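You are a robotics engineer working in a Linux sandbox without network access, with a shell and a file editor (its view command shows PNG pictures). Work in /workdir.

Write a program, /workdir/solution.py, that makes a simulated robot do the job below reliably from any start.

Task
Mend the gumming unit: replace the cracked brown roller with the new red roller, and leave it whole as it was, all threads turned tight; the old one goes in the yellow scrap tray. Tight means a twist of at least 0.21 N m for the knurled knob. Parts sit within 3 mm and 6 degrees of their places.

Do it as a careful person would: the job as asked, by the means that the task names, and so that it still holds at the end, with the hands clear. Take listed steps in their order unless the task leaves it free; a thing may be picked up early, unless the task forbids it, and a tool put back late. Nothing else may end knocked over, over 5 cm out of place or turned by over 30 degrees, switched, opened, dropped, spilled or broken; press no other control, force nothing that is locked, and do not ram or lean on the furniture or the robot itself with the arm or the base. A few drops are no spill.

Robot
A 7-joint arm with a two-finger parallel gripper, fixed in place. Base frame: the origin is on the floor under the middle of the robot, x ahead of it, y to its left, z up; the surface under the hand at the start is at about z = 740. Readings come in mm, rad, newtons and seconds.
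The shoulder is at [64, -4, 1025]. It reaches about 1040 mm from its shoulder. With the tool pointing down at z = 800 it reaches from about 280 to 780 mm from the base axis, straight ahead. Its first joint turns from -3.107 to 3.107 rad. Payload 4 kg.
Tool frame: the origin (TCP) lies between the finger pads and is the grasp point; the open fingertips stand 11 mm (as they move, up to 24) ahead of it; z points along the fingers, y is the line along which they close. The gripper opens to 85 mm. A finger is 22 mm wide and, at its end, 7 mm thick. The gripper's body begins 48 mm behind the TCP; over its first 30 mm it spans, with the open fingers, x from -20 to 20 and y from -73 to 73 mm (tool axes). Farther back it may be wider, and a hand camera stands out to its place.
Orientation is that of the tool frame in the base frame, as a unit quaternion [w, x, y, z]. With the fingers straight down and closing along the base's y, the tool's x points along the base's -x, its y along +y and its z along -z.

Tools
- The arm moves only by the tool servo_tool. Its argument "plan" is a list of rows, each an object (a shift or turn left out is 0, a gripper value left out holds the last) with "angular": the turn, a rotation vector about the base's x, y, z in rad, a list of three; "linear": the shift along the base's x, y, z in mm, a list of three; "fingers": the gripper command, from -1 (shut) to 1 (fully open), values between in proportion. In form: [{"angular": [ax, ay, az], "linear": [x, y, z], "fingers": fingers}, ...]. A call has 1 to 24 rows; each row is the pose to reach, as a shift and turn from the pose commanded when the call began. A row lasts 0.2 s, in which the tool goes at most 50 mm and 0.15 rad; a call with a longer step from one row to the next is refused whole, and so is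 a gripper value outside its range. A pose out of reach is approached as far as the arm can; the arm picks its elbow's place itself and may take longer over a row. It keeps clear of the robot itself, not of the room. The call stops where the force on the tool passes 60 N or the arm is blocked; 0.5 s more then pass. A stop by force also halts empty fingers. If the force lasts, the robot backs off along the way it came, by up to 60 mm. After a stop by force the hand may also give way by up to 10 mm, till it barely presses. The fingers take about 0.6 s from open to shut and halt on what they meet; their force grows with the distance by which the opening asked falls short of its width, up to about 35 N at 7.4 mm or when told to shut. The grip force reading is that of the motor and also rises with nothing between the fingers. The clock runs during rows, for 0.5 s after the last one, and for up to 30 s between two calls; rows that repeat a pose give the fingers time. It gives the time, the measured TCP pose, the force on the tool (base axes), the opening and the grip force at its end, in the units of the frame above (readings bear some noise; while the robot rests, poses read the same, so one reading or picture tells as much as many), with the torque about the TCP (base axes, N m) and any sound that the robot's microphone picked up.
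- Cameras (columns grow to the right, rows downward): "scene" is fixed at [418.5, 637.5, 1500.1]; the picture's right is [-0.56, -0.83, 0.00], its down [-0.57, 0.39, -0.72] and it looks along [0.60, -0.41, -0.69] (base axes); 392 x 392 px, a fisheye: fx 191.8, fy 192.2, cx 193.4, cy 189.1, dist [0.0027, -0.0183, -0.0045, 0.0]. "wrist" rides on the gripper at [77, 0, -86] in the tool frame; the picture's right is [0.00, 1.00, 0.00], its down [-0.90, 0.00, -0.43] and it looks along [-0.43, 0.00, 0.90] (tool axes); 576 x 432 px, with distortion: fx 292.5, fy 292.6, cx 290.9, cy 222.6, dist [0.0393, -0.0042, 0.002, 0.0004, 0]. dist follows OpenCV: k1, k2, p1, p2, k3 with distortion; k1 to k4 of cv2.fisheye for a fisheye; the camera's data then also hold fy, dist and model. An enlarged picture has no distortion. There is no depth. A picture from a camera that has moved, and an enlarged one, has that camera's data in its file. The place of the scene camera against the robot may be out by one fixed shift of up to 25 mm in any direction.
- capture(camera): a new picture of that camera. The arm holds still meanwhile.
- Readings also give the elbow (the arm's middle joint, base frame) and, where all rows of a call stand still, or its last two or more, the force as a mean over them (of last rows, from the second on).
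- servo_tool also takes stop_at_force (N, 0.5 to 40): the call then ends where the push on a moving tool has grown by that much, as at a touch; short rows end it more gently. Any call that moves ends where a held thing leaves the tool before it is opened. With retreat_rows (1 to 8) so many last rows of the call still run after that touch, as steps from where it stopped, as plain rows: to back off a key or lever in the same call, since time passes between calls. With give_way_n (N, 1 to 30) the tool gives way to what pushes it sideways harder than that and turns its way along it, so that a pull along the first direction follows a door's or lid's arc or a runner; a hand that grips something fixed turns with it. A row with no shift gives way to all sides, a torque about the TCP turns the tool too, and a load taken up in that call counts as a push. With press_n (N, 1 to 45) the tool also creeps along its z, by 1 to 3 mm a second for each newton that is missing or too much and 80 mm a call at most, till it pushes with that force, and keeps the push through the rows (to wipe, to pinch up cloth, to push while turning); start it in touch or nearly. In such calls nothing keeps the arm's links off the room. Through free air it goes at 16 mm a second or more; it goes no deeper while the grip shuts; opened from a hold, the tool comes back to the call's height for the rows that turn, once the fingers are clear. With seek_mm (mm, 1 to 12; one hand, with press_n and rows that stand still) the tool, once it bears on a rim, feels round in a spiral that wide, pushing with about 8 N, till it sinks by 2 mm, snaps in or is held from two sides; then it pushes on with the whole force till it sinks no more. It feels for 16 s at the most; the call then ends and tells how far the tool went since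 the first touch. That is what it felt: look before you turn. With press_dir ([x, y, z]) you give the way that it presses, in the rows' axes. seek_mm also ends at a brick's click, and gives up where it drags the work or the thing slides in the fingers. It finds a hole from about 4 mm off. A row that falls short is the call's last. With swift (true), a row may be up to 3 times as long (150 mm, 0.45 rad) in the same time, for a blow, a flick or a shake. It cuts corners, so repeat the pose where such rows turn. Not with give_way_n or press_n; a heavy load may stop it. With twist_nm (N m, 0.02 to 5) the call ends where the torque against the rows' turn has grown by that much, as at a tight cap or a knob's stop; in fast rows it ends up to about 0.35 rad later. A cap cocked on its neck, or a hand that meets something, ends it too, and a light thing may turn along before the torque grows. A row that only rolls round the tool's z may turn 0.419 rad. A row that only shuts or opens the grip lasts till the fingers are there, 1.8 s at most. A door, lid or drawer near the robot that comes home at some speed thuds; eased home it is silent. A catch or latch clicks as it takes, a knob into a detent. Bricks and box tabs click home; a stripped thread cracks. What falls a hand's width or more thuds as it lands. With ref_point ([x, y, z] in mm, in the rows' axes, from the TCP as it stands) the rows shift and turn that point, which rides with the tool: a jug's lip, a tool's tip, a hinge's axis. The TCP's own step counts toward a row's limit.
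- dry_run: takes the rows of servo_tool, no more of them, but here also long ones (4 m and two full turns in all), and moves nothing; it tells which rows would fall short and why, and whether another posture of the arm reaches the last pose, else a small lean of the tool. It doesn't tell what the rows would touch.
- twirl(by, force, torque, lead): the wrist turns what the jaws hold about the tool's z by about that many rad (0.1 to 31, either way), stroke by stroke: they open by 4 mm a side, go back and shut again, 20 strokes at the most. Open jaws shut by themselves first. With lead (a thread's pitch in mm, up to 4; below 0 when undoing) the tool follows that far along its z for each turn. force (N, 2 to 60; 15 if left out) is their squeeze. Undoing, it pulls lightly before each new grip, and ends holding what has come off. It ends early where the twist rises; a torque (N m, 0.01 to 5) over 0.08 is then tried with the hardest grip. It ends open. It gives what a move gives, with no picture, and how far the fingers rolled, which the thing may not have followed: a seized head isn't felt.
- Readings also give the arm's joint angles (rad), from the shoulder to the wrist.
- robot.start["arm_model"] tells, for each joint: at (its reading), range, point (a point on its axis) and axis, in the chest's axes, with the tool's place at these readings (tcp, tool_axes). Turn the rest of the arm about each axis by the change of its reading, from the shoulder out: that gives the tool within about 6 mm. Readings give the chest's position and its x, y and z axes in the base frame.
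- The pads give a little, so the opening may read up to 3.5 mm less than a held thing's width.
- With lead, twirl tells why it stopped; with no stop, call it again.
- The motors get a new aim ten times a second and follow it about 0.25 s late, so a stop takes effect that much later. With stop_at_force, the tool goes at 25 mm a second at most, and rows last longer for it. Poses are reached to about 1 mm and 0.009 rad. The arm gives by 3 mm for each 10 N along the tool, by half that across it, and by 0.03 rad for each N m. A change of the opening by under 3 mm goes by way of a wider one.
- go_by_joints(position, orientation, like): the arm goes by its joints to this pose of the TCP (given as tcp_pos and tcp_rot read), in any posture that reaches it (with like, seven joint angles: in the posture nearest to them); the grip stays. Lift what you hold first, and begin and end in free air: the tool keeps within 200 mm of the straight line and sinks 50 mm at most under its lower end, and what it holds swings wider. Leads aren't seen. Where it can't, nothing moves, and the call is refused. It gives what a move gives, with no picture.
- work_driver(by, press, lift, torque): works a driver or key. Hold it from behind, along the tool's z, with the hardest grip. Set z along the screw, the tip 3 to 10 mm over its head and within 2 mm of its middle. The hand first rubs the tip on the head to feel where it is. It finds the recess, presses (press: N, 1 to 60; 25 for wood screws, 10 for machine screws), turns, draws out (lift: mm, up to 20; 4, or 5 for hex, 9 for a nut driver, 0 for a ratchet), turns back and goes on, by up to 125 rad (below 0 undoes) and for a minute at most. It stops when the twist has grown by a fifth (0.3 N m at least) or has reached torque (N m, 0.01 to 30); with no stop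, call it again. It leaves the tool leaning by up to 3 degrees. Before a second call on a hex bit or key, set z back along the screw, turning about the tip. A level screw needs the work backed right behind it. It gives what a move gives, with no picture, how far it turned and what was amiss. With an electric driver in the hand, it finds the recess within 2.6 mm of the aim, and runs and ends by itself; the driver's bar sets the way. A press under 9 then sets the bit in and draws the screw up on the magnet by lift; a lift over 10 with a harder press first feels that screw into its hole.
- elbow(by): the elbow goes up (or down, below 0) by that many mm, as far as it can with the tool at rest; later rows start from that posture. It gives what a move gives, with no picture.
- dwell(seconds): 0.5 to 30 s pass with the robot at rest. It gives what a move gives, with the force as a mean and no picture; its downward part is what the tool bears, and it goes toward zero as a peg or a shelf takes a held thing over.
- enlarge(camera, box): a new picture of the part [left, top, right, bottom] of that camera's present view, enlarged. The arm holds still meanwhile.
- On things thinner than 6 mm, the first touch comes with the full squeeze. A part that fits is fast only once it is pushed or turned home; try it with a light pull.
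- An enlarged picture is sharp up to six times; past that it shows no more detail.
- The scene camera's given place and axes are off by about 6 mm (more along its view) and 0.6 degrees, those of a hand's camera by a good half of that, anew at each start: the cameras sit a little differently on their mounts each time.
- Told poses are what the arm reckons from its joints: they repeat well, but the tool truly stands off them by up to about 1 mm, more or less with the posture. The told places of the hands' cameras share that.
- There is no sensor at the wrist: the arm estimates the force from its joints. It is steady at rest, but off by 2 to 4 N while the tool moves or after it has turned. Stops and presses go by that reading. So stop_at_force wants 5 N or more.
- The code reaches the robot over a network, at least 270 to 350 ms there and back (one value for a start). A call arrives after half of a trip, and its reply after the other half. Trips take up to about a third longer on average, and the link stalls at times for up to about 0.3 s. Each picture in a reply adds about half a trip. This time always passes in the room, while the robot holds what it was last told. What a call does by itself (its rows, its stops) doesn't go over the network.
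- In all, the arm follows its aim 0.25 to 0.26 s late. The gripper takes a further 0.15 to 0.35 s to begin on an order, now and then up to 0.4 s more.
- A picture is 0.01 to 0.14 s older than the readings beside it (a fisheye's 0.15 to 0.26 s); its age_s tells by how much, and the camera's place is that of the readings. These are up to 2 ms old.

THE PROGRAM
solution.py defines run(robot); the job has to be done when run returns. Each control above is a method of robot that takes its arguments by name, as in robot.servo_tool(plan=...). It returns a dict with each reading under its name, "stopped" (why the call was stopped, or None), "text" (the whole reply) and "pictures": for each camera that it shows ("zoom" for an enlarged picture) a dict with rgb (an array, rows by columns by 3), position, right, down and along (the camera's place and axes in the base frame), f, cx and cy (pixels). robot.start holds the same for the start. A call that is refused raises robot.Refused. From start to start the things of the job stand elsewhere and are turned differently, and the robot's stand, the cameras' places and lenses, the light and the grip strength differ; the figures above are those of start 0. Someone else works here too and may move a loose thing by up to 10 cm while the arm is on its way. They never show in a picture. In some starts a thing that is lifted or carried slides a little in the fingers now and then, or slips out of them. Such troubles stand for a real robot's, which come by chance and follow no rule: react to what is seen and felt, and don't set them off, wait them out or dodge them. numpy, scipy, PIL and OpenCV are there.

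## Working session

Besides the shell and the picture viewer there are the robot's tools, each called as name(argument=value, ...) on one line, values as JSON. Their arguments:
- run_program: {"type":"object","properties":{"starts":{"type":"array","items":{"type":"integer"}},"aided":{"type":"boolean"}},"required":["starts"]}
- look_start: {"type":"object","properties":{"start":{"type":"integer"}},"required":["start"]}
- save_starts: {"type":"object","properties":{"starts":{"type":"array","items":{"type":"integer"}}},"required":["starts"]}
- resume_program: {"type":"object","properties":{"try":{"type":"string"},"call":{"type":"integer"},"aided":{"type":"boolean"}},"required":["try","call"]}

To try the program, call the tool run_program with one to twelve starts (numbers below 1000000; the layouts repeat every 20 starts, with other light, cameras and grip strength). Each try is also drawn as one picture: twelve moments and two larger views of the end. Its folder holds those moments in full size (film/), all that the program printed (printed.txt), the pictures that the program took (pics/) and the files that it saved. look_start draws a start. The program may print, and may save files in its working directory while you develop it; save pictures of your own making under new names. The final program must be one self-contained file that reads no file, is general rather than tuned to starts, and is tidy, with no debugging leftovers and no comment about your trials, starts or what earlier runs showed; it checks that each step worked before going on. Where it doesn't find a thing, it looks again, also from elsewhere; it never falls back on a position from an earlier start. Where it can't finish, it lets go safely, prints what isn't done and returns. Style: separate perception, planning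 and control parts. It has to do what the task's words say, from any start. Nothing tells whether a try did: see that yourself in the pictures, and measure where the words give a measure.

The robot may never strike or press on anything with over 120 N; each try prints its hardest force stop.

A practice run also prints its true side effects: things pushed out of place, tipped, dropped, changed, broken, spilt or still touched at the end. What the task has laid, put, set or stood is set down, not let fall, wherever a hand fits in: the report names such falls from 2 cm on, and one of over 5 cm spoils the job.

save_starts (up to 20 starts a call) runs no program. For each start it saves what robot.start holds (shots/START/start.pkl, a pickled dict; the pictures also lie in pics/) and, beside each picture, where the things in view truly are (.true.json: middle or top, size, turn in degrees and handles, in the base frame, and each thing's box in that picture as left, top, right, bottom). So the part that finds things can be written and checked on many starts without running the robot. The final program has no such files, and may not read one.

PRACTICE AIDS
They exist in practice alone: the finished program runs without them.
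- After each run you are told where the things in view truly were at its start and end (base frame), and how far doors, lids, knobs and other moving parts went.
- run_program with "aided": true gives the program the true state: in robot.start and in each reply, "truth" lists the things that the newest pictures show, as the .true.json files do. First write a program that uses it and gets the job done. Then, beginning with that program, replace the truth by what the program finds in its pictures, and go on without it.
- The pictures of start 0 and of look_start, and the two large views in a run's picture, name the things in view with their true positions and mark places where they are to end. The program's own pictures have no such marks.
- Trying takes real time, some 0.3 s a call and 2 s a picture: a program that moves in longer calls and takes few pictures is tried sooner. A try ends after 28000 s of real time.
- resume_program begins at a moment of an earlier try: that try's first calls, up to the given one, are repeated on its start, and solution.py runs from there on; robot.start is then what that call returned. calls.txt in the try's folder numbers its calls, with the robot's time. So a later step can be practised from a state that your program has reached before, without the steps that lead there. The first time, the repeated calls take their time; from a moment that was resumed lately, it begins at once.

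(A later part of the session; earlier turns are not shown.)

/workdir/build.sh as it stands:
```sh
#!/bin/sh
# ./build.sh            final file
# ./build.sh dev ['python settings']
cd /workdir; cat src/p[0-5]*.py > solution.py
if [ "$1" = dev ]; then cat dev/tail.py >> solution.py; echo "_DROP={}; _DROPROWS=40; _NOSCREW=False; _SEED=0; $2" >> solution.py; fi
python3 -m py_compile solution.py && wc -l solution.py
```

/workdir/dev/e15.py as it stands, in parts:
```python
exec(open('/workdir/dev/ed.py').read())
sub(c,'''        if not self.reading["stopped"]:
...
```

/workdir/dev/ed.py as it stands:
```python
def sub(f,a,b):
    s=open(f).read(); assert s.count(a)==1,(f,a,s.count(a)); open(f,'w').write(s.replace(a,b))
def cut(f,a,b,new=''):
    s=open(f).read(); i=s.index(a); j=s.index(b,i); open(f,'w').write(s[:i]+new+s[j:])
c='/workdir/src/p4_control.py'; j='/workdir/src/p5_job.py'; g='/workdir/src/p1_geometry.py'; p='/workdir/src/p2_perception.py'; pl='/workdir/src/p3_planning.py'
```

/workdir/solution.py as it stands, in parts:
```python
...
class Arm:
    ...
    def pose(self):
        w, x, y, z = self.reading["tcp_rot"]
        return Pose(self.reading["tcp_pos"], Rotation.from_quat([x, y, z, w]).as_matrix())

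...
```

```bash
cd /workdir && cat src/p2_perception.py
```

```text
# ======================================================================================
# Perception: coarse finding by colour, then fitting the parts' edges to the pictures
# ======================================================================================

PICTURE_SIZE = np.array([576, 432])

# Limits of hue (degrees) and the least saturation.
COLOURS = {"red": (-14, 14, 0.24), "brown": (10, 38, 0.24), "yellow": (36, 66, 0.5), "blue": (178, 236, 0.28)}
FAIR_SUPPORT, GOOD_SUPPORT = 0.48, 0.62
ARM_SLACK = 1.0                                 # how far the tool may stand off its told pose, from view to view
PLAY = np.array([4, 1, 3, 0, 0.06, 0.01])       # how far a part may shift and tip in the fingers, in the tool's axes


def camera_pose(picture):
    u, _, vt = np.linalg.svd(np.array([picture["right"], picture["down"], picture["along"]]).T)
    return Pose(picture["position"], u @ vt)


def has_colour(rgb, colour):
    hue, saturation, value = np.moveaxis(cv2.cvtColor(rgb / 255, cv2.COLOR_RGB2HSV), 2, 0)
    if colour == "grey":
        return saturation * value < 0.23
    first, last, least = COLOURS[colour]
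    return ((hue - first) % 360 < last - first) & (saturation > least) & (value > 0.12)


class View:
    """An undistorted wrist picture, with the poses of camera and tool and the fingers' opening."""

    def __init__(self, picture, camera, tool, opening):
        self.camera, self.tool, self.opening = camera, tool, opening
        self.focal, self.centre = picture["f"], np.array([picture["cx"], picture["cy"]])
        self.rgb = cv2.GaussianBlur(np.asarray(picture["rgb"], np.float32), (0, 0), 1.0)
        self.size = np.array(self.rgb.shape[1::-1])

    def project(self, points, camera=None):
        local = (camera or self.camera).local(points)
        return self.centre + self.focal * local[..., :2] / np.maximum(local[..., 2:], 1.0)

    def level_point(self, z, below_axis=0.0):
        """Where the line of sight, or one that much lower in the picture, meets a level plane."""
        ray = self.camera.R @ (0, below_axis, 1)
        return self.camera.p + ray * (z - self.camera.p[2]) / ray[2]

    def along_sight(self, pose, z):
        """The pose, moved along its line of sight to that height."""
        ray = pose.p - self.camera.p
        return pose.shifted(ray * (z - pose.p[2]) / ray[2])

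    def sample(self, pixels):
        x, y = np.moveaxis(pixels.astype(np.float32), -1, 0)
        return cv2.remap(self.rgb, x, y, cv2.INTER_LINEAR, borderMode=cv2.BORDER_REPLICATE)

    def shows(self, points, screens=()):
        """Which points are in the picture, and hidden neither by the fingers nor by the screens."""
        pixels = self.project(points)
        shown = ((pixels > 3) & (pixels < self.size - 4)).all(axis=1) & (self.camera.local(points)[:, 2] > 20)
        for body in [Body(fingers(self.opening), self.tool), *screens]:
            shown[shown] = ~body.hides(self.camera.p, points[shown])
        return shown


class TopView:
    """A picture laid flat on a level plane, so that sizes can be read from it."""

    CELL, HALF = 2.0, 520.0

    def __init__(self, view, z, screens=()):
        self.origin, self.z = view.level_point(z)[:2] - self.HALF, z
        steps = np.arange(0, 2 * self.HALF, self.CELL)
        grid = np.dstack([*np.meshgrid(self.origin[0] + steps, self.origin[1] + steps), np.full((len(steps),) * 2, z)])
        self.rgb = view.sample(view.project(grid))
        coarse = grid[1::2, 1::2]
        shown = view.shows(coarse.reshape(-1, 3), screens).reshape(coarse.shape[:2])
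        self.shown = ndimage.binary_erosion(np.kron(shown, np.ones((2, 2), bool)), iterations=2)

    def patches(self, colour, length, width):
        """Level poses (x along the long side) of the patches of a colour whose size is within the limits."""
        mask = has_colour(self.rgb, colour) & self.shown
        mask = ndimage.binary_opening(ndimage.binary_closing(mask, iterations=2), iterations=2)
        contours, _ = cv2.findContours(mask.astype(np.uint8), cv2.RETR_EXTERNAL, cv2.CHAIN_APPROX_NONE)
        found = []
        for contour in contours:
            middle, sides, angle = cv2.minAreaRect(contour)
            long, short = (max(sides) + 1) * self.CELL, (min(sides) + 1) * self.CELL
            if length[0] <= long <= length[1] and width[0] <= short <= width[1]:
                yaw = np.radians(angle + (90 if sides[1] > sides[0] else 0))
                found.append(Pose.level([*(self.origin + np.array(middle) * self.CELL), self.z], yaw))
        return found

    def dark_spots(self, radius):
        """Level poses of the spots, smaller than the radius, that are much darker than their ground; darkest first."""
        light = ndimage.gaussian_filter(np.log(self.rgb.mean(axis=2) + 10), 2)
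        steps = np.round(radius / self.CELL * np.c_[np.cos(ALL_ROUND), np.sin(ALL_ROUND)]).astype(int)
        around = np.sort([np.roll(light, step, (0, 1)) for step in steps], axis=0)[1]
        depth = (around - ndimage.uniform_filter(light, int(radius / self.CELL) | 1)) * self.shown
        tops = np.argwhere((depth == ndimage.maximum_filter(depth, 9)) & (depth > 0.3))
        tops = tops[np.argsort(-depth[tuple(tops.T)])]
        return [Pose([*(self.origin + top[::-1] * self.CELL), self.z]) for top in tops]

    def bare_bench(self):
        r, g, b = np.moveaxis(self.rgb, 2, 0)
        green = self.shown & (g > 1.04 * r) & (g > b)
        bench = np.median(self.rgb[green if green.sum() > 500 else self.shown], axis=0)
        relative = (self.rgb + 1) / (bench + 1)
        level = relative.mean(axis=2)
        bare = (np.abs(np.log(relative / level[..., None])).max(axis=2) < 0.065) & (level > 0.5) & (level < 1.7)
        glare = (g > 245) & (g > r - 3) & (bench[1] > 200)
        return ndimage.binary_closing(bare | glare) & self.shown

    def room_map(self):
        """A function that tells for points how far the bench round them is seen to be bare."""
        room = ndimage.distance_transform_edt(self.bare_bench()) * self.CELL

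        def room_at(points):
            index = np.clip(np.round((points[..., :2] - self.origin) / self.CELL).astype(int), 0, len(room) - 1)
            return room[index[..., 1], index[..., 0]]
        return room_at


class EdgeSamples:
    """The visible edge points of some bodies in one view, and the picture's edges near each of them."""

    STEP = 0.5

    def __init__(self, view, bodies, screens, limit=900):
        self.view = view
        eye = view.camera.p
        depth = np.clip(np.linalg.norm(bodies[0].pose.p - eye), 90, None)
        found = [body.edges(eye, np.clip(7 * depth / view.focal, 1.0, 2.9)) for body in bodies]
        points, directions = (np.vstack(column) for column in zip(*found))
        sight = (eye - points) / np.linalg.norm(eye - points, axis=1, keepdims=True)
        keep = np.flatnonzero(view.shows(points + 1.2 * sight, [*bodies, *screens]))
        keep = keep[np.linspace(0, len(keep) - 1, min(limit, len(keep))).astype(int)]
        self.points, self.pixels = points[keep], view.project(points[keep])
        along = view.project(self.points + 0.1 * directions[keep]) - self.pixels
        self.along = along / (np.linalg.norm(along, axis=1, keepdims=True) + 1e-9)
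        self.normals = self.along[:, ::-1] * (-1, 1)
        self.scale = view.focal / np.median(view.camera.local(self.points)[:, 2]) if len(keep) else 1.0

    def slopes(self, pivot):
        """Pixels across each edge per unit of the body's six freedoms and of the camera's six."""
        columns = []
        sizes = np.tile([0.1] * 3 + [1e-3] * 3, 2)
        for step in np.diag(sizes):
            points = pivot.nudged(step[:6])(pivot.local(self.points))
            moved = self.view.project(points, self.view.camera.nudged(step[6:]))
            columns.append(((moved - self.pixels) * self.normals).sum(axis=1))
        return np.array(columns).T / sizes

    def peaks(self, reach):
        """Offsets across each edge within reach pixels, and how clear an edge the picture has there (0 to 1)."""
        offsets = np.arange(-np.ceil(reach) - 1, np.ceil(reach) + 1.1, self.STEP)
        across = self.pixels[:, None] + offsets[:, None] * self.normals[:, None]
        profile = np.mean([self.view.sample(across + slide * self.along[:, None]) for slide in (-2, 0, 2)], axis=0)
        slope = np.linalg.norm(profile[:, 2:] - profile[:, :-2], axis=2)
        before, here, after = slope[:, :-2], slope[:, 1:-1], slope[:, 2:]
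        fine = 0.5 * self.STEP * (after - before) / np.maximum(2 * here - before - after, 1e-6)
        is_peak = (here > before) & (here >= after)
        return offsets[2:-2] + fine * is_peak, is_peak * np.clip((here - 2.5) / 6, 0, 1)

    def nearest(self, reach):
        offsets, clarity = self.peaks(reach)
        merit = clarity * np.exp(-2 * (offsets / reach) ** 2)
        best = np.arange(len(merit)), merit.argmax(axis=1)
        return offsets[best], clarity[best]

    def support(self):
        """The share of the points that lie on an edge in the picture. Each direction counts alike, glare not at all."""
        if len(self.points) < 25:
            return 0.0
        offsets, clarity = self.nearest(3)
        on_edge = (clarity > 0.15) & (np.abs(offsets) < max(1.2, 0.3 * self.scale))
        telling = on_edge | (self.view.sample(self.pixels[None])[0].min(axis=1) < 245)
        weights = telling / np.maximum(((self.normals @ self.normals.T) ** 8).mean(axis=1), 0.15)
        return float(np.average(on_edge, weights=weights)) if telling.sum() >= 25 else 0.0


@dataclass
class Fit:
    pose: Pose
    support: float
    mount_shift: Pose


def fit_edges(views, model, guess, spread, screens=(), mount_spread=(0,) * 6):
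    """The pose near the guess at which the model (bodies placed about that pose) matches the views best.

    spread tells how far off the guess may be, along and about its own axes; 0 holds a freedom fixed.
    With mount_spread, the camera's place on the hand is corrected too.
    """
    # The unknowns, each in units of its spread: six of the body, six of the mount, and a shift for each view.
    spread = np.r_[spread, mount_spread, np.full(3 * len(views), ARM_SLACK * (len(views) > 1))]
    count, cameras = len(spread), [view.camera for view in views]
    mixes = [(np.eye(12, count) + np.eye(12, 3, -6) @ np.eye(3, count, 12 + 3 * i)) * spread for i in range(len(views))]

    def sample(x):
        pose, samples = guess.nudged((x * spread)[:6]), []
        for view, camera, mix in zip(views, cameras, mixes):
            view.camera = camera.nudged((mix @ x)[6:])
            edges = EdgeSamples(view, placed(model, pose), screens)
            if len(edges.points) >= 25:
                samples.append((edges, edges.slopes(pose) @ mix))
        return samples

    def best_trials(samples, width):
        trials = np.random.default_rng(0).uniform(-1, 1, (1500, 12)) @ np.eye(12, count) * (spread > 0)
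        trials[0], trials[1:300] = 0, trials[1:300] / 3
        score = np.zeros(len(trials))
        for edges, slopes in samples:
            _, clarity = edges.peaks(1.5 * width * edges.scale + 2)
            blur = max(1.0, width * edges.scale / 8) / edges.STEP
            near = np.minimum(ndimage.gaussian_filter1d(clarity, blur, axis=1) * blur * 2.5, 1)
            index = np.round(trials @ slopes.T / edges.STEP).astype(int) + near.shape[1] // 2
            score += near[np.arange(len(near)), np.clip(index, 0, near.shape[1] - 1)].mean(axis=1)
        chosen = []
        for trial in trials[np.argsort(-score)[:60]]:
            if all(np.abs(trial - other).max() > 0.5 for other in chosen):
                chosen.append(trial)
        return chosen[:3]

    def improve(x, samples, reach):
        rows = []
        for edges, slopes in samples:
            pixels = max(2.0, reach * edges.scale)
            offsets, clarity = edges.nearest(pixels)
            noise = (0.4 + 0.1 * edges.scale) * np.sqrt(max(1, len(offsets) / 100))
            rows.append(np.c_[slopes, offsets, clarity / noise ** 2, np.full(len(offsets), pixels / 3)])
        rows = np.vstack(rows)
        slopes, (offsets, weight, tolerance) = rows[:, :count], rows[:, count:].T
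        step = np.zeros(count)
        for _ in range(6):
            weighted = slopes.T * (weight / (1 + ((offsets - slopes @ step) / tolerance) ** 2))
            step = np.linalg.solve(weighted @ slopes + np.eye(count), weighted @ offsets - x)
        return x + step

    def refine(x, width):
        for reach in np.geomspace(max(width / 2.5, 0.8), 0.6, 5):
            samples = sample(x)
            x = improve(x, samples, reach) if samples else x
        support = sum(edges.support() for edges, _ in sample(x)) / len(views)
        return Fit(guess.nudged((x * spread)[:6]), support, Pose().nudged((x * spread)[6:12]))

    best, first = Fit(guess, 0.0, Pose()), sample(np.zeros(count))
    if first:
        width = max(np.percentile(np.linalg.norm(slopes, axis=1), 80) / edges.scale for edges, slopes in first)
        best = max((refine(trial, width) for trial in best_trials(first, width)), key=lambda fit: fit.support)
    for view, camera in zip(views, cameras):
        view.camera = camera
    return best


def scan_edges(view, model, guess, reach, swing, step=3.5):
    """The level poses, within reach and swing of the guess, at which most of the model's edges meet an edge."""
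    angles = np.arange(8) * np.pi / 8
    dx, dy = (cv2.Sobel(view.rgb, cv2.CV_32F, *order) / 8 for order in ((1, 0), (0, 1)))
    slopes = np.array([np.linalg.norm(dx * np.cos(angle) + dy * np.sin(angle), axis=2) for angle in angles])
    cell = int(step * view.focal / np.linalg.norm(guess.p - view.camera.p)) | 1
    clarity = ndimage.maximum_filter(np.clip((slopes - np.roll(slopes, 4, axis=0) - 2) / 8, 0, 1), (1, cell, cell))
    clarity = clarity - 0.7 * ndimage.uniform_filter(clarity, (1, 6 * cell, 6 * cell))
    steps = np.arange(-reach, reach, step)
    shifts = np.dstack([*np.meshgrid(steps, steps), np.zeros((len(steps),) * 2)])
    extent = np.linalg.norm(model[0].wire()[:, :2], axis=1).max()
    yaws = np.linspace(-swing, swing, 1 + int(2 * swing * extent / step))
    scores = np.zeros((len(yaws), len(steps), len(steps)))
    for score, yaw in zip(scores, yaws):
        edges = EdgeSamples(view, placed(model, guess.turned(yaw)), (), limit=140)
        if len(edges.points) >= 25:
            bins = np.round(np.arctan2(edges.normals[:, 1], edges.normals[:, 0]) * 8 / np.pi).astype(int) % 8
            pixels = np.round(view.project(edges.points + shifts[:, :, None])).astype(int)
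            inside = ((pixels >= 0) & (pixels < view.size)).all(axis=-1)
            score[:] = (clarity[bins, pixels[..., 1] * inside, pixels[..., 0] * inside] * inside).mean(axis=-1)
    best = scores.max(axis=0)
    tops = np.argwhere((best == ndimage.maximum_filter(best, 5)) & (best > 0.1))
    tops = sorted(map(tuple, tops), key=lambda top: -best[top])[:12]
    return [guess.turned(yaws[scores[:, row, column].argmax()]).shifted(shifts[row, column]) for row, column in tops]


def colour_share(view, body, colour, screens):
    """How much of the middle of the body's picture has that colour."""
    points = body.core(0.65)
    points = points[view.shows(points, screens)]
    return has_colour(view.sample(view.project(points)[None]), colour).mean() if len(points) else 0.0


def measure(views, scene, thing, guess, spread, kind=None, least=FAIR_SUPPORT):
    """The fit of a thing near the guess, or None where the pictures do not bear it out."""
    model, screens = [kind.at(Pose())] if kind else scene.model(thing), scene.screens(thing, views[0])
    fit = fit_edges(views, model, guess, spread, screens)
    body = placed(model, fit.pose)[0]
    coloured = thing not in scene.parts or max(colour_share(view, body, thing.colour, screens) for view in views) > 0.4
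    return fit if fit.support >= least and coloured else None


def measure_grip(view, scene):
    """The held part's pose in the tool's axes, or None where the picture does not tell."""
    for play in (PLAY, 3.5 * PLAY * (1, 0.3, 1, 0, 1, 1)):
        fit = fit_edges([view], [scene.held.kind.at(scene.grip)], view.tool, play)
        if fit.support >= 0.7:
            return view.tool.inverse() @ fit.pose @ scene.grip
    return None


def spot_unit(view, scene):
    """The pose of the whole unit, by its blue roller and by the side that its knobs are on; a list of one or none."""
    def knob_support(frame):
        knobs = [knob.kind.at(frame @ knob.seat) for knob in scene.knobs]
        return EdgeSamples(view, knobs, placed(scene.model(scene.frame), frame)).support()

    seat = scene.upper.seat
    patches = TopView(view, scene.bench + seat.p[2]).patches(scene.upper.colour, *ROLLER_KIND.patch)
    guesses = [patch.turned(yaw) @ seat.inverse() for patch in patches for yaw in ALONG]
    fits = [measure([view], scene, scene.frame, guess, (14, 14, 5, 0, 0, 0.06)) for guess in guesses]
    return sorted((fit.pose for fit in fits if fit), key=knob_support)[-1:]


def roller_patches(view, scene, roller):
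    return TopView(view, scene.bench + 40).patches(roller.colour, *ROLLER_KIND.patch)


def first_guesses(view, scene, thing):
    """Rough poses of a thing in a wide view, each with how far off it may be."""
    kind, guesses = thing.kinds[0], []
    if kind is TRAY_KIND:
        for patch in TopView(view, scene.bench + 22).patches(thing.colour, *kind.patch):
            guesses.append((patch.at_height(scene.bench), (14, 14, 3, 0, 0, 0.05)))
    elif kind is ROLLER_KIND:
        for patch in roller_patches(view, scene, thing):
            guesses += [(view.along_sight(patch, scene.bench + z), (20, 12, 10, 0, 0, 0.06)) for z in (22, 48, 76, 106)]
        if thing is scene.old:
            places = [Pose((0, y, TRAY_FLOOR + kind.rest)) for y in (-22, 0, 22)]
            guesses += [(scene.tray.pose @ place, (20, 14, 3, 0, 0, 0.1)) for place in places]
    else:
        middle = Pose.level(view.level_point(scene.bench, -0.15), thing.pose.yaw)
        model = scene.model(thing) if thing is scene.frame else [kind.at(Pose())]
        twins = [scene.pose_of(part).p for part in scene.parts if part.kinds == thing.kinds and part is not thing]
        poses = scan_edges(view, model, middle, 180, kind.swing)
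        if kind is KNOB_KIND:
            poses += scan_edges(view, model, scene.frame.pose @ thing.seat.shifted((-STUD_X, 0, 0)), 40, 0)[:1]
        for pose in poses:
            if all(np.linalg.norm(pose.p - twin) > 12 for twin in twins):
                guesses.append((pose, (4, 4, 2, 0, 0, 0.06 * (kind.swing > 0))))
    if thing.seat and kind is not ROLLER_KIND:
        for height in np.arange(0, kind.entry - thing.seat.p[2] + 4, 7):
            guesses.append(((scene.frame.pose @ thing.seat).raised(height), (2, 2, 4, 0, 0.1, 0)))
    return guesses


def sightings(view, scene, thing):
    """The poses at which a wide view seems to show a thing: first those that fit well and are near its last place."""
    def merit(fit):
        return fit.support - (np.linalg.norm(fit.pose.p - thing.pose.p) / 700 if thing.pose else 0)

    if thing is scene.frame:
        unmoved = thing.pose and measure([view], scene, thing, thing.pose, thing.kind.doubt, least=0.72)
        if unmoved or not thing.pose:
            return [unmoved.pose] if unmoved else spot_unit(view, scene)
    kind, screens = thing.kinds[0], scene.screens(thing, view)
    guesses = [(pose, spread) for pose, spread in first_guesses(view, scene, thing)
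               if view.shows(kind.at(pose).wire(), screens).mean() > 0.5]
    fits = [measure([view], scene, thing, *guess, None if thing is scene.frame else kind) for guess in guesses]
    likely = [fit.pose for fit in sorted(filter(None, fits), key=merit, reverse=True)]
    if kind is ROLLER_KIND:
        likely += roller_patches(view, scene, thing)
    elif kind is KNOB_KIND:
        spots = TopView(view, scene.bench + 15, screens).dark_spots(22)
        spots = [spot.at_height(scene.floor_under(spot.p)) for spot in spots]
        dark = [pose for pose in likely if any(np.linalg.norm(pose.p - spot.p) < 14 for spot in spots)]
        likely = dark + [pose for pair in zip_longest(spots, likely) for pose in pair if pose]
    poses = []
    for pose in likely:
        if all(np.linalg.norm((pose.p - other.p)[:2]) > (45 if kind is ROLLER_KIND else 20) for other in poses):
            reversed_ = thing.pose and abs(wrap(pose.yaw - thing.pose.yaw)) > np.pi / 2
            poses.append(pose.turned(np.pi) if reversed_ else pose)
    return poses


def fit_colour(views, colour, guess):
    """The rough pose, at any slant, at which a roller near the guess covers its colour best in all the views."""
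    masks = [cv2.GaussianBlur(np.float32(has_colour(view.rgb, colour)), (0, 0), 3) for view in views]
    inner = [(x, y) for x in range(-80, 81, 20) for y in (-13, 0, 13)]
    outer = [(x, y) for x in range(-80, 81, 20) for y in (-24, 24)] + [(x, y) for x in (-106, 106) for y in (-9, 0, 9)]
    along, across = np.array(inner + outer).T[..., None, None]
    signs = np.r_[np.ones(len(inner)), -np.ones(len(outer))]
    random = np.random.default_rng(0)
    mean, spread = np.r_[guess.p, guess.yaw, 0], np.diag([25, 25, 35, 0.25, 0.45]) ** 2
    for _ in range(9):
        trials = random.multivariate_normal(mean, spread, 2500)
        middle, (yaw, slant) = trials[:, :3], trials[:, 3:].T
        axis = np.c_[np.cos(yaw) * np.cos(slant), np.sin(yaw) * np.cos(slant), -np.sin(slant)]
        score = 0
        for view, mask in zip(views, masks):
            side = np.cross(axis, middle - view.camera.p)
            pixels = view.project(middle + along * axis + across * side / np.linalg.norm(side, axis=1, keepdims=True))
            score = score + signs @ cv2.remap(mask, *np.float32(np.moveaxis(pixels, -1, 0)), cv2.INTER_LINEAR)
        best = trials[np.argsort(-score)[:80]]
        mean, spread = best.mean(axis=0), 1.5 * np.cov(best.T)
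    return Pose(mean[:3], turn(UP * mean[3]) @ turn((0, mean[4], 0)))


def identify(views, scene, part, sighting):
    """Which way up a sighted part lies and its pose, from views of two sides; None if it is not that part."""
    found, frame = [], FRAME_KIND.at(scene.frame.pose)
    for kind in part.kinds:
        height = max(sighting.p[2], scene.floor_under(sighting.p) + kind.rest + 3)
        guesses = [sighting.levelled().turned(yaw).at_height(height) for yaw in kind.trials]
        if kind is ROLLER_KIND:
            guesses.append(fit_colour(views, part.colour, sighting))
        for guess in guesses:
            fit = measure(views, scene, part, guess, kind.scope, kind, GOOD_SUPPORT)
            floor = fit and scene.floor_under(fit.pose.p) + kind.rest
            if fit and fit.pose.p[2] > floor - 4 and (frame.distance(kind.at(fit.pose).core(0.5)) == 0).mean() < 0.25:
                pose = fit.pose if fit.pose.tilt > 0.05 else fit.pose.levelled()
                found.append((fit.support, kind, pose if pose.p[2] > floor + 3 else pose.at_height(floor)))
    return max(found, key=lambda entry: entry[0])[1:] if found else None
```

```bash
cd /workdir && sed -n 325,425p src/p1_geometry.py; cat src/p3_planning.py
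```

```text
                    + grasps_at((-3, 0, 13.6), ACROSS, 18, 3.1, PITCHES))
KNOB_LEANING = Kind(KNOB, lie=Pose((-9, 0, 5.5), turn((0, 0.84, 0))), turns=(0,), trials=KNOB_ON_SIDE.trials,
                    doubt=KNOB_ON_SIDE.doubt, scope=KNOB_ON_SIDE.scope,
                    grasps=grasps_at((0, 0, 13.5), ALONG, 28, 3.6, LEANS))
KNOB_INVERTED = Kind(KNOB, lie=Pose((0, 0, 18), QUARTER_OVER @ QUARTER_OVER), turns=ALL_ROUND, doubt=KNOB_KIND.doubt,
                     scope=KNOB_KIND.scope, grasps=grasps_at((0, 0, 7), ALL_ROUND, 28, 2.6, PITCHES, (0, 7, -7)))
KEEPER_ON_SIDE.tips = tipping_grasps(KEEPER_ON_SIDE, KEEPER_KIND, (4.5, 0, 13), 80, 85)
KNOB_ON_SIDE.tips = tipping_grasps(KNOB_ON_SIDE, KNOB_KIND, (0.5, 0, 13.6), 28, 42)
KNOB_LEANING.tips = tipping_grasps(KNOB_LEANING, KNOB_KIND, (0.5, 0, 13.8), 28, 42)
KNOB_INVERTED.tips = tipping_grasps(KNOB_INVERTED, KNOB_ON_SIDE, (0, 0, 13.2), 28, 42)


class Thing:
    def __init__(self, name, kinds, colour=None, seat=None):
        self.name, self.colour = name, colour
        self.kinds = kinds          # the ways up that it can lie, the right one first
        self.kind = kinds[0]
        self.seat = seat            # where it belongs in the frame
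        self.place = seat           # where it is in the frame, while it is there
        self.pose = None            # where it was last known to be, while it is not
        self.spot = None            # the place on the bench that is kept free for it
        self.missed = []            # the grasps that have failed where it lies now

    @property
    def upright(self):
        return self.kind is self.kinds[0]


class Scene:
    """What is known of the things of the job."""

    def __init__(self):
        lower, upper = (Pose.level((0, 0, z), np.pi / 2) for z in (38, 74))
        self.frame, self.tray = Thing("frame", [FRAME_KIND]), Thing("scrap tray", [TRAY_KIND], "yellow")
        self.old = Thing("brown roller", [ROLLER_KIND], "brown", lower)
        self.new = Thing("red roller", [ROLLER_KIND], "red", lower)
        self.upper = Thing("blue roller", [ROLLER_KIND], "blue", upper)
        self.new.place = None
        self.keepers, self.knobs = [], []
        for name, y in (("left", CHEEK_Y), ("right", -CHEEK_Y)):
            self.keepers.append(Thing(f"{name} keeper", [KEEPER_KIND, KEEPER_ON_SIDE], "grey", Pose((0, y, CHEEK_TOP))))
            self.knobs.append(Thing(f"{name} knob", [KNOB_KIND, KNOB_LEANING, KNOB_ON_SIDE, KNOB_INVERTED], "grey",
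                                    Pose((STUD_X, y, KEEPER_TOP))))
        self.parts = [self.old, self.new, self.upper, *self.keepers, *self.knobs]
        self.bench = BENCH_Z
        self.held, self.grasp = None, None      # the part in the hand, and how it was taken
        self.grip = None                        # its pose in the tool's axes
        self.lost = None                        # a part that has fallen and has not been found yet

    def pose_of(self, thing):
        return self.frame.pose @ thing.place if thing.place and self.frame.pose else thing.pose

    def put(self, part, pose):
        """Notes where a part was found, in its seat or elsewhere."""
        if part.kind.turns is ALL_ROUND:
            pose = pose.nudged((0, 0, 0, 0, 0, self.frame.pose.yaw - pose.yaw))
        places = (self.frame.pose.inverse() @ pose.turned(yaw) for yaw in part.kind.turns)
        place = min(places, key=lambda place: abs(wrap(place.yaw - part.seat.yaw)))
        off = part.seat.inverse() @ place
        seated = part.upright and np.hypot(*off.p[:2]) < 5 and -4 < off.p[2] < part.kind.entry - part.seat.p[2] + 2 \
            and abs(off.yaw) < 0.1
        part.pose, part.place = pose, place if seated else None
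        if seated and part.kind is KNOB_KIND:
            part.place = Pose(place.p)

    def floor_under(self, point):
        """The height of the bench, or of the frame's pan where that is under the point."""
        in_pan = (np.abs(self.frame.pose.local(point)[:2]) < PAN[:2]).all()
        return self.bench + PAN[2] * in_pan

    def in_tray(self, part):
        half = ROLLER_HALF if part.kind is ROLLER_KIND else 0
        ends = self.tray.pose.local(self.pose_of(part)([(-half, 0, 0), (half, 0, 0)]))
        return bool((np.abs(ends) < TRAY_INSIDE).all())

    def lies_free(self, part):
        """Whether the part lies on the bench, well clear of the unit and the tray."""
        if part is self.held or part.place or self.in_tray(part) or part.pose.p[2] > self.bench + part.kind.rest + 4:
            return False
        outline = part.kind.at(part.pose).wire()
        return all(thing.kind.at(thing.pose).distance(outline).min() > 20 for thing in (self.frame, self.tray))

    def has_slid(self):
        """Whether the held part sits much otherwise in the fingers than it was taken."""
        change = self.grip @ self.grasp.after
        return np.linalg.norm(change.p) > 5 or np.linalg.norm(turn_vector(change.R)) > 0.2

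    def model(self, thing):
        """The thing's bodies in its own axes; the frame comes with the parts that are in it."""
        inside = [part for part in self.parts if part.place and thing is self.frame]
        return [thing.kind.at(Pose())] + [part.kind.at(part.place) for part in inside]

    def others(self, thing):
        """The bodies that stand apart from the thing, as far as it is known where."""
        return [other.kind.at(self.pose_of(other)) for other in (self.frame, self.tray, *self.parts)
                if other not in (thing, self.held, self.lost) and self.pose_of(other)
                and not (other.place and thing is self.frame)]

    def screens(self, thing, view):
        """The bodies that can hide the thing."""
        return self.others(thing) + ([self.held.kind.at(view.tool @ self.grip)] if self.held else [])


# ======================================================================================
# Planning: reach, viewpoints, grasps and free places on the bench
# ======================================================================================

SHOULDER = np.array([60.0, 0.0, 1025.0])
REACH = (255.0, 728.0)          # of the wrist from the shoulder
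STROKE = 32.0                   # of the fingertips over a part that is hemmed in; a roller rolls half as far
CRUISE = 165.0                  # TCP over the bench: whatever it holds passes over the unit
ASKEW = 0.6                     # rad between a roller and the unit's long edges as it passes over them


def azimuth_of(point):
    return np.arctan2(point[1] - SHOULDER[1], point[0] - SHOULDER[0])


def wrist_of(tool):
    return tool((0, 0, -WRIST_BACK))


def outward(pose):
    """Of the two directions along the pose's x, the one that points away from the robot."""
    azimuth = azimuth_of(pose.p)
    return azimuth + wrap(2 * (pose.yaw - azimuth)) / 2


def strain(tool):
    """How awkward a tool pose is for the arm, there and at cruising height above it; infinite out of reach."""
    spans = [np.linalg.norm(wrist_of(pose) - SHOULDER) for pose in (tool, tool.at_height(BENCH_Z + CRUISE))]
    twist = abs(wrap(heading_of(tool.R) - azimuth_of(wrist_of(tool))))
    margin = min(min(spans) - REACH[0], REACH[1] - max(spans))
    return np.inf if margin < 0 or twist > 2.6 else (twist / 2) ** 2 + 3 * max(0, 1 - margin / 60)


def viewpoint(target, distance, heading, pitch, above_axis=0.25):
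    """The tool pose that shows the target from a distance, above the picture's middle and so clear of the fingers."""
    R = stance(heading, pitch)
    sight = CAMERA_MOUNT((0, -distance * np.sin(above_axis), distance * np.cos(above_axis)))
    tool = Pose(np.asarray(target) - R @ sight, R)
    arm = wrist_of(tool) - SHOULDER
    out = np.hypot(*arm[:2])
    allowed = np.clip(out, REACH[0] + 20, np.sqrt((REACH[1] - 35) ** 2 - arm[2] ** 2))
    return tool.shifted(np.r_[arm[:2] * (allowed / out - 1), 0])


def sweep_view(azimuth):
    return Pose(SHOULDER + (470 * np.cos(azimuth), 470 * np.sin(azimuth), 135), stance(azimuth, 0.4))


def survey_view(frame):
    return viewpoint(Pose.level(frame.p, outward(frame))((-50, 0, 0)), 520, outward(frame), 0.3, 0.12)


def lookouts(centre, azimuth):
    """Wide views: of the bench round the centre, if there is one, and then of all the bench within reach."""
    if centre is not None:
        around = Pose.level((*centre[:2], BENCH_Z), azimuth_of(centre))
        for shift, distance in (((0, 0), 400), ((-70, 0), 520), ((0, 200), 450), ((0, -200), 450)):
            yield viewpoint(around((*shift, 0)), distance, around.yaw, 0.3, 0.15)
    for angle in np.array([0, 0.65, 1.3, -0.65, -1.3]) * (1 if azimuth > 0 else -1):
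        yield sweep_view(angle)


def calibration_views(frame):
    """Tool poses that show the unit from three sides and each of its ends from near by, with the span to be shown."""
    ahead = outward(frame)
    views = [((0, 0, 80), 300, -1.57, 0.0), ((0, -CHEEK_Y, 90), 180, 0, 0.3), ((0, 0, 80), 280, 0, 0.0),
             ((0, CHEEK_Y, 90), 180, 0, 0.0), ((0, 0, 80), 300, 1.57, 0.3)]
    return [(viewpoint(frame(target), distance, ahead + heading, pitch), frame(target), 200 if distance > 200 else 65)
            for target, distance, heading, pitch in views]


def inspection_views(point):
    """Tool poses that show a point slantwise from the left and from the right."""
    distance = 400 - 0.6 * (point[2] - BENCH_Z)
    return [viewpoint(point, distance, azimuth_of(point) + side * 1.1, 0.0, 0.05) for side in SIDES]


def in_work_area(frame, point):
    """Whether a point is on the unit's side of the robot, and not far behind the unit or out of reach."""
    ahead = Pose.level(frame.p, outward(frame))
    depth = ahead.local(point)[0]
    return ahead.local(SHOULDER)[0] + 180 < depth < 190 and np.linalg.norm((point - SHOULDER)[:2]) < 850


def hand_clears(tool, opening, obstacles, margin):
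    body = Body(hand(opening), tool)
    wire = body.wire()
    near = [obstacle for obstacle in obstacles if np.linalg.norm(obstacle.pose.p - tool.p) < 450]
    return all(min(obstacle.distance(wire).min(), body.distance(obstacle.wire()).min()) >= margin for obstacle in near)


def low_points(grasp, tool):
    """Those points of the open hand that come near the bench, in the axes of the thing that it takes there."""
    points = Body(hand(grasp.opening), tool).wire()[::5]
    return points[points[:, 2] < 42]


def crowding(tool, opening, room_at):
    """0 where the open fingertips come down on bare bench; else 1, and as much again for the share that does not."""
    points = [(x, side * (opening / 2 + y), fingertip(opening)) for x in (-11, 0, 11) for y in (0, 8) for side in SIDES]
    covered = room_at(tool(points)) == 0
    return covered.any() + covered.mean()


def choose_grasp(scene, part, grasps, target=None, room_at=None):
    """The grasp that suits where the part is and the target, if any, and keeps the part's way round; or None."""
    source, obstacles = scene.pose_of(part), scene.others(part)

    def cost(grasp):
        tool = source @ grasp.pose
        arrivals = (strain(target.turned(yaw) @ grasp.after) + (yaw != 0) for yaw in part.kind.turns) if target else [0]
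        doubt = sum(0.5 * (miss is grasp) + (np.linalg.norm(miss.pose.p - grasp.pose.p) < 15) for miss in part.missed)
        doubt += crowding(tool, grasp.opening, room_at) if room_at else 0
        return strain(tool) + min(arrivals) + grasp.cost + 5 * doubt

    def has_room(grasp):
        if part.place:
            return grasp in part.kind.plain_grasps
        way_down = ((source @ grasp.pose).raised(height) for height in (0, 22, 58))
        return all(hand_clears(tool, grasp.opening, obstacles, 2) for tool in way_down)

    return next((grasp for grasp in sorted(grasps, key=cost) if cost(grasp) < np.inf and has_room(grasp)), None)


def choose_pluck(scene, part):
    """For a knob that lies close to the unit: a grasp square to the frame, whichever way the knob lies; or None."""
    if part.kinds[0] is not KNOB_KIND:
        return None
    headings = scene.frame.pose.yaw - part.pose.yaw + np.arange(4) * np.pi / 2
    leans, grasps = [(pitch, 0) for pitch in (0.35, 0.55, 0, -0.35)], []
    for heading, (aside, spare) in product(headings, ((0, 24), (3, 22), (-3, 22))):
        point = Pose.level((0, 0, 13), heading)((0, aside, 0))
        grasps += grasps_at(point, [heading], 17, 3.6, leans, (0, 5, -5), spare, cost=abs(aside), slack=14)
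    return choose_grasp(scene, part, grasps)


def choose_tip(scene, part, room_at):
    """A grasp for tipping a fallen part where it lies, or None."""
    body = part.kind.at(part.pose)

    def has_room(grasp):
        points = part.pose(low_points(grasp, grasp.pose))
        return grasp not in part.missed and strain(part.pose @ grasp.pose) < 1.5 \
            and (room_at(points[body.distance(points) > 25]) > 0).all()

    return choose_grasp(scene, part, filter(has_room, part.kind.tips)) if scene.lies_free(part) else None


def choose_roll(scene, part, room_at):
    """For a roller that lies beside something: the shut hand's poses on top of it, and the way to roll it; or None."""
    pose, obstacles = part.pose.levelled(), scene.others(part)
    top = pose.p + UP * (ROLLER_RADIUS + fingertip(0))
    tool = min((Pose(top, stance(pose.yaw + heading)) for heading in ACROSS), key=strain)
    if pose.p[2] > scene.bench + ROLLER_RADIUS + 4 or strain(tool) == np.inf or not hand_clears(tool, 0, obstacles, 2):
        return None
    options = []
    for side in SIDES:
        way = side * pose.R[:, 1]
        room = room_at(pose([(x, side * 65, 0) for x in range(-100, 101, 25)]))
        outline = part.kind.at(pose.shifted(STROKE * way)).wire()
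        if (room > 0).mean() > 0.7 and all(body.distance(outline).min() > 5 for body in obstacles):
            options.append((room.mean(), [tool.shifted(share * STROKE * way) for share in (-0.25, 0.25)], way))
    return max(options, key=lambda option: option[0])[1:] if options else None


def choose_drag(scene, part):
    """For a part that lies close to a cheek: the shut hand's pose on top of it, and the way to drag it; or None."""
    frame, outline, obstacles = scene.frame.pose, part.kind.at(part.pose).wire(), scene.others(part)
    top = outline[outline[:, 2] > outline[:, 2].max() - 1].mean(axis=0)
    y = frame.local(top)[1]
    way = frame.R[:, 1] * np.sign(y - np.sign(y) * CHEEK_Y)
    for pitch in (0.35, 0.55, 0.75, -0.35, -0.55):
        corner = Pose(top + 5 * way, stance(outward(frame), pitch))
        tool = corner @ Pose((11 * np.sign(pitch), 0, -fingertip(0)))
        path = [tool.shifted(shift) for shift in (50 * UP, -4 * UP, STROKE * way)]
        if strain(tool) < np.inf and all(hand_clears(pose, 0, obstacles, 2) for pose in path):
            return [tool], way
    return None


def choose_turn(kind, target, grip):
    """The turn about the vertical with which a held part is best set at the target."""
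    return min(kind.turns, key=lambda yaw: strain(target.turned(yaw) @ grip.inverse()) + (yaw != 0))


def choose_sway(scene, start, goal):
    """The extra turn that carries a held roller askew: one that falls square on an edge shoots off the bench."""
    if scene.held.kind is not ROLLER_KIND or np.linalg.norm((goal.p - start.p)[:2]) < 40:
        return 0.0
    halfway = (start @ scene.grip).yaw + wrap(heading_of(goal.R) - heading_of(start.R)) / 2
    angle = wrap(2 * (halfway - (scene.frame.pose @ scene.held.seat).yaw)) / 2
    return np.copysign(max(ASKEW - abs(angle), 0), angle)


def choose_spot(scene, part, room_at, grasps):
    """A place on the bare bench where one of the grasps can set the part down and its next step can begin, or None.

    The keepers go crosswise between the unit and the bench's edge, where they chock a roller that rolls that way.
    """
    kind = grasps[0].tips_to or part.kind
    ahead = Pose.level(scene.frame.pose.p, outward(scene.frame.pose))
    before, aside, turned = part.kinds[0].parking
    side = np.sign(ahead.local(scene.frame.pose(part.seat.p))[1])
    wish = part.spot.p if part.spot else ahead((-before, side * aside, 0))
    kept_free = [other.kind.at(other.spot) for other in scene.parts if other.spot and other is not part]
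    taken = scene.others(part) + kept_free
    grid = ahead([(u, v, kind.rest) for u in range(-240, 30, 10) for v in range(-420, 421, 10)])
    uses = [[(tool, grasp.opening, low_points(grasp, tool)) for grasp, tool in choices]
            for choices in ([(g, g.after) for g in grasps], [(g, g.pose) for g in kind.tips or kind.plain_grasps])]

    def usable(pose, tool, opening, low):
        tool = pose @ tool
        return strain(tool) < 1.5 and room_at(pose(low)).min() > 6 and hand_clears(tool, opening, taken, 12)

    options = []
    square = (scene.frame.pose @ part.seat).yaw + turned
    for cost, yaw in ((0, 0), (40, np.pi / 2), (40, -np.pi / 2), (60, np.pi)):
        pose = Pose.level((0, 0, 0), square + yaw)
        outline = kind.at(pose).wire()[::3]
        for point in grid[room_at(grid[:, None] + outline).min(axis=1) > 28]:
            options.append((np.linalg.norm(point - wish) + cost, pose.shifted(point), outline + point))
    for _, pose, outline in sorted(options, key=lambda option: option[0]):
        if all(body.distance(outline).min() > 32 for body in taken) \
                and all(any(usable(pose, *use) for use in choices) for choices in uses):
            return pose
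    return None
```

```bash
cd /workdir && cat src/p4_control.py
```

```text
# ======================================================================================
# Control: moving the arm and pointing its camera
# ======================================================================================

STILL = np.zeros(3)


class Trouble(Exception):
    """A step did not work."""


class OutOfReach(Trouble):
    """The arm met nothing, but could not get to a pose."""


class NotFound(Trouble):
    """A search of the whole bench has come to nothing."""


class Arm:
    """Absolute moves on top of the robot's relative ones."""

    def __init__(self, robot):
        self.robot, self.reading = robot, robot.start
        self.aim, self.aim_samples = self.pose, 1
        self.load = 0.0     # the opening at which it holds a part, or 0

    @property
    def pose(self):
        w, x, y, z = self.reading["tcp_rot"]
        return Pose(self.reading["tcp_pos"], Rotation.from_quat([x, y, z, w]).as_matrix())

    @property
    def opening(self):
        return self.reading["gripper_width"]

    @property
    def wrist_joint(self):
        return self.reading["joint angles"][6]

    @property
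    def is_wound_up(self):
        """Whether the upper arm has turned so far about itself that the first joint may come to its end."""
        return abs(self.reading["joint angles"][2]) > 1.7

    def forget_aim(self):
        self.aim, self.aim_samples = self.pose, 1

    def servo(self, steps, **options):
        """Runs steps of (shift, turn, opening or None) from the present aim; tells whether they ran to the end."""
        plan = [{"linear": shift.tolist(), "angular": angle.tolist()} for shift, angle, _ in steps]
        for row, (_, _, opening) in zip(plan, steps):
            if opening is not None:
                row["fingers"] = float(np.clip(opening / 42.5 - 1, -1, 1))
        self.reading = self.robot.servo_tool(plan=plan, **options)
        shift, angle, _ = steps[-1]
        goal = Pose(self.aim.p + shift, turn(angle) @ self.aim.R)
        stopped = self.reading["stopped"]
        arrived = not stopped and np.linalg.norm(goal.p - self.pose.p) < 5 and \
            np.linalg.norm(turn_vector(goal.R @ self.pose.R.T)) < 0.05
        if arrived:
            self.aim = goal
        elif stopped and "row's line" in stopped and np.linalg.norm(shift) > 0 and np.linalg.norm(angle) < 0.02:
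            line = shift / np.linalg.norm(shift)
            self.aim = self.aim.shifted(line * ((self.pose.p - self.aim.p) @ line))
        else:
            self.forget_aim()
        if self.load and (self.opening < self.load - 6 or "left the tool" in (stopped or "")):
            self.load = 0.0
            raise Trouble("it slipped out of the fingers")
        return arrived

    def move(self, goal, step=45.0, opening=None, settle=0, sway=0.0, **options):
        """A straight move, turning the way round that the wrist allows; tells whether it arrived.

        Sway is a further turn about the vertical that is made on the first half of the way and undone on the second.
        """
        start = self.aim
        free = azimuth_of(wrist_of(goal)) - azimuth_of(wrist_of(start)) - self.wrist_joint
        swing = free + wrap(heading_of(goal.R) - heading_of(start.R) - free)
        lean = turn_vector(turn(-UP * swing) @ goal.R @ start.R.T)
        turning = abs(swing) + np.pi * abs(sway) + np.linalg.norm(lean)
        count = int(np.ceil(max(np.linalg.norm(goal.p - start.p) / step, turning / 0.14, 1)))
        path = [Pose(start.p + t * (goal.p - start.p),
                     turn(UP * (swing * t + sway * np.sin(np.pi * t))) @ turn(lean * t) @ start.R)
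                for t in np.linspace(0, 1, count + 1)[1:]] + [goal] * settle
        rows = 20 if turning > 2.8 else 24
        for first in range(0, len(path), rows):
            steps = [(pose.p - self.aim.p, turn_vector(pose.R @ self.aim.R.T), opening)
                     for pose in path[first:first + rows]]
            if not self.servo(steps, **options):
                return False
        return True

    def fly(self, goal, opening=None, step=45.0, settle=2, sway=0.0):
        """A move through free air. There the readings also tell where the aim really is."""
        for manner in ((settle, sway), (2, 0.0)):
            if self.move(goal, step, opening, *manner):
                break
            if self.reading["stopped"]:
                raise Trouble(f"the arm was stopped: {self.reading['stopped']}")
        else:
            raise OutOfReach(f"the arm does not reach {goal.p.round()}")
        if settle:
            self.aim_samples += 1
            gain = 1 / min(self.aim_samples, 3)
            self.aim = Pose(self.aim.p + gain * (self.pose.p - self.aim.p),
                            turn(gain * turn_vector(self.pose.R @ self.aim.R.T)) @ self.aim.R)

    def rise(self):
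        if self.aim.p[2] < BENCH_Z + CRUISE - 4:
            self.fly(self.aim.at_height(BENCH_Z + CRUISE), step=30, settle=0)

    def travel(self, goal, opening=None, sway=0.0):
        """Up to cruising height, across or round the robot's body, and down to the goal."""
        self.rise()
        swing = azimuth_of(goal.p) - azimuth_of(self.aim.p)
        if abs(swing) > 1.3:
            self.fly(Pose.level(SHOULDER, swing / 2) @ self.aim.shifted(-SHOULDER), opening, settle=0)
        if goal.p[2] < BENCH_Z + CRUISE - 4:
            self.fly(goal.at_height(BENCH_Z + CRUISE), opening, settle=0)
        self.fly(goal, opening, sway=sway)

    def feel(self, goal, force, step, near=0.0):
        """A slow move that ends at a touch; gives the distance left. A touch farther off than near is tried again."""
        left = np.inf
        for _ in range(6):
            if self.move(goal, step, stop_at_force=force):
                return 0.0
            before, left = left, float(np.linalg.norm(goal.p - self.pose.p))
            if left < near or before - left < 1.0:
                break
        return left

    def seek(self):
        """Feels round under a light push until the held part finds its hole and sinks; gives how far it sank."""
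        height = self.pose.p[2]
        self.servo([(STILL, STILL, None)] * 2, press_n=9, seek_mm=2.5, press_dir=[0, 0, -1])
        self.forget_aim()
        return height - self.pose.p[2]

    def grip(self, opening):
        self.load = 0.0
        self.servo([(STILL, STILL, opening)] * 2)

    def twirl(self, angle, torque):
        """Turns what is between the fingers along its thread; gives how far they rolled and why they stopped."""
        self.load = 0.0
        self.reading = self.robot.twirl(by=angle, force=30, torque=torque, lead=float(np.sign(angle)) * THREAD_PITCH)
        self.forget_aim()
        return abs(float(self.reading["fingers rolled"])), self.reading["stopped"] or ""

    def unwind(self, goal):
        """Goes to the goal with the elbow up and the wrist in the middle of its range."""
        x, y, z, w = (float(v) for v in Rotation.from_matrix(goal.R).as_quat())
        like = [float(azimuth_of(goal.p)), 0.3, 0.0, 1.5, 0.0, 1.2, 0.0]
        for _ in range(2):
            try:
                self.reading = self.robot.go_by_joints(position=goal.p.tolist(), orientation=[w, x, y, z], like=like)
                return self.forget_aim()
            except self.robot.Refused:
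                self.fly(goal)


class Eyes:
    """Points the wrist camera, and keeps the scene up to date with what it shows."""

    def __init__(self, arm, scene):
        self.arm, self.scene = arm, scene
        lens = arm.robot.start["pictures"]["wrist"]
        self.focal, self.centre = lens["f"], np.array([lens["cx"], lens["cy"]])
        self.told_mount, self.mount_error = arm.pose.inverse() @ camera_pose(lens), Pose()
        self.just_found = None      # the thing whose place has been searched out last
        self.room = None            # the map that the last survey gave

    def shoot(self, points=None, margin=0.0):
        """A picture, enlarged to what it shows of the points and a margin round them."""
        low, high = np.zeros(2), PICTURE_SIZE
        if points is not None:
            local = (self.arm.pose @ self.told_mount @ self.mount_error).local(points)
            depth = np.maximum(local[:, 2:], 30)
            pixels, rim = self.centre + self.focal * local[:, :2] / depth, self.focal * margin / depth
            low, high = (np.clip(v, 0, PICTURE_SIZE) for v in ((pixels - rim).min(0), (pixels + rim).max(0)))
            size = PICTURE_SIZE * np.clip(((high - low) / PICTURE_SIZE).max(), 0.22, 1)
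            low = np.clip((low + high - size) / 2, 0, PICTURE_SIZE - size)
            high = low + size
        box = [int(round(v)) for v in (*low, *high)]
        picture = self.arm.robot.enlarge(camera="wrist", box=box)["pictures"]["zoom"]
        told = camera_pose(picture)
        return View(picture, told @ self.mount_error, told @ self.told_mount.inverse(), self.arm.opening)

    def outline(self, thing, around=None, span=np.inf):
        """Points on the thing as it is thought to be, within a span of some point."""
        scene = self.scene
        pose = self.arm.pose @ scene.grip if thing is scene.held else scene.pose_of(thing)
        points = np.vstack([body.wire() for body in placed(scene.model(thing), pose)])
        return points if around is None else points[np.linalg.norm((points - around)[:, :2], axis=1) < span]

    def shoot_seat(self, part):
        """A picture of a part's seat, and of the part in the hand above it."""
        scene = self.scene
        points = self.outline(scene.frame, scene.frame.pose(part.seat.p), 200 if part.kind is ROLLER_KIND else 90)
        return self.shoot(np.vstack([points, self.outline(part)]) if scene.held else points, 8)

    def update(self, view, thing):
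        """Corrects the pose of a thing that is about where it is thought to be; tells whether it is."""
        scene = self.scene
        spread = (3, 2, 2, 0, 0, 0) if thing.place else thing.kind.doubt
        least = FAIR_SUPPORT if thing in (self.just_found, scene.tray) else GOOD_SUPPORT
        fit = measure([view], scene, thing, scene.pose_of(thing), spread, least=least)
        if fit and thing.place:
            thing.place = scene.frame.pose.inverse() @ fit.pose
        elif fit:
            thing.pose = fit.pose
        return bool(fit)

    def update_grip(self, view):
        self.scene.grip = measure_grip(view, self.scene) or self.scene.grip

    def follow(self, part):
        """Looks at a part from where the hand is, and for it if it is not there; tells whether it was there."""
        frame = self.scene.frame
        view = self.shoot_seat(part) if part.place else self.shoot(self.outline(part), 14)
        if part.place and not self.update(view, frame):
            self.search(frame)
        elif not self.update(view, part):
            self.search_part(part)
        else:
            return True
        return False

    def inspect(self, part, sighting):
        """Looks from two sides at what seemed to be the part; tells whether it is."""
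        views = []
        for tool in inspection_views(sighting.p):
            self.arm.travel(tool)
            views.append(self.shoot(part.kinds[0].at(sighting).wire(), 70 if part.kind is ROLLER_KIND else 22))
        found = identify(views, self.scene, part, sighting)
        if found:
            part.kind = found[0]
            self.scene.put(part, found[1])
        return bool(found)

    def look_out(self, thing, tool, refuted):
        """Looks for a thing from one place; tells whether it was found. Sightings refuted twice are passed over."""
        scene = self.scene
        self.arm.travel(tool, None if scene.held else 85)
        poses = sightings(self.shoot(), scene, thing)
        if poses and thing not in scene.parts:
            thing.pose = poses[0]
            return True
        poses = [pose for pose in poses if in_work_area(scene.frame.pose, pose.p)
                 and sum(np.linalg.norm(pose.p - point) < 15 for point in refuted) < 2]
        for pose in poses[:4]:
            refuted.append(pose.p)
            if self.inspect(thing, pose):
                return True
        return False

    def search(self, thing, first=None):
        """Looks for a thing from one place after another."""
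        arm, scene = self.arm, self.scene
        thing.pose, thing.place = scene.pose_of(thing), None
        known = thing.pose or scene.frame.pose
        tools = lookouts(known.p if known else None, azimuth_of(arm.aim.p))
        if arm.is_wound_up and not scene.held:
            arm.travel(sweep_view(azimuth_of(arm.aim.p)))
            arm.unwind(arm.aim)
        refuted = []
        for tool in [first, *tools] if first else tools:
            with suppress(OutOfReach):
                if self.look_out(thing, tool, refuted):
                    self.just_found = thing
                    return
        raise NotFound(f"the {thing.name} is nowhere to be seen")

    def search_part(self, part):
        """Looks for a part that has fallen or been moved, and first for the unit, which may have moved with it."""
        scene = self.scene
        part.pose, part.place, scene.lost = scene.pose_of(part), None, part
        self.search(scene.frame)
        self.search(part)
        scene.lost = None

    def calibrate(self):
        """Finds the camera's true place on the hand, and the unit's on the bench, from views all round the unit."""
        scene = self.scene
        views = []
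        for tool, target, span in calibration_views(scene.frame.pose):
            self.arm.travel(tool)
            views.append(self.shoot(self.outline(scene.frame, target, span), 14))
        model, pose, error = scene.model(scene.frame), scene.frame.pose.at_height(BENCH_Z), self.mount_error
        for share in (1, 0.3):
            fit = fit_edges(views, model, pose, share * np.array((9, 9, 0.8, 0, 0, 0.02)),
                            mount_spread=share * np.array((5, 5, 10, 0.012, 0.012, 0.012)))
            pose, error = fit.pose, error @ fit.mount_shift
            for view in views:
                view.camera = view.camera @ fit.mount_shift
        if fit.support < GOOD_SUPPORT:
            raise Trouble("the views of the unit do not agree")
        scene.frame.pose, scene.bench, self.mount_error = pose, pose.p[2], error

    def room_round(self, part):
        """Looks straight down on a loose part; gives the map of the room beside it."""
        self.arm.travel(viewpoint(part.pose.p, 420, outward(part.pose), 0.3, 0.14), 85)
        return TopView(self.shoot(), self.scene.bench).room_map()

    def survey(self):
        """Looks over the unit and the bench before it; gives the map of the room there."""
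        scene = self.scene
        self.arm.travel(survey_view(scene.frame.pose), None if scene.held else 85)
        view = self.shoot()
        if not measure([view], scene, scene.frame, scene.frame.pose, (3, 3, 3, 0, 0, 0.01), least=GOOD_SUPPORT):
            self.search(scene.frame, survey_view(scene.frame.pose))
            self.arm.travel(survey_view(scene.frame.pose))
            view = self.shoot()
        self.room = TopView(view, scene.bench, scene.screens(scene.frame, view) if scene.held else ()).room_map()
        return self.room
```

```bash
cd /workdir && python3 - <<'E'
exec(open('/workdir/dev/ed.py').read())
sub(g,"""            and abs(off.yaw) < 0.1
        part.pose, part.place""","""            and abs(off.yaw) < 0.1
        if part.pose and np.linalg.norm(pose.p - part.pose.p) > 25:
            part.missed.clear()
        part.pose, part.place""")
E
./build.sh && cp solution.py dev/final_v3.py && rm -rf dev/src_v7 && cp -r src dev/src_v7 && awk 'length>120' solution.py | wc -l && (python3 -m pyflakes solution.py 2>&1 || true) && tail -12 solution.py
```

```text
1800 solution.py
0
python3.13: No module named pyflakes
        if self.scene.held:
            self.lay_down()
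        self.arm.move(self.arm.aim.at_height(BENCH_Z + 300))


def run(robot):
    job = Job(robot)
    steps = job.steps()
    while steps and job.attempt(*steps[0]):
        steps.pop(0)
    job.attempt("withdraw", job.withdraw, tries=2)
    print("Not done: " + "; ".join(name for name, _ in steps) if steps else "The unit is mended.")
```

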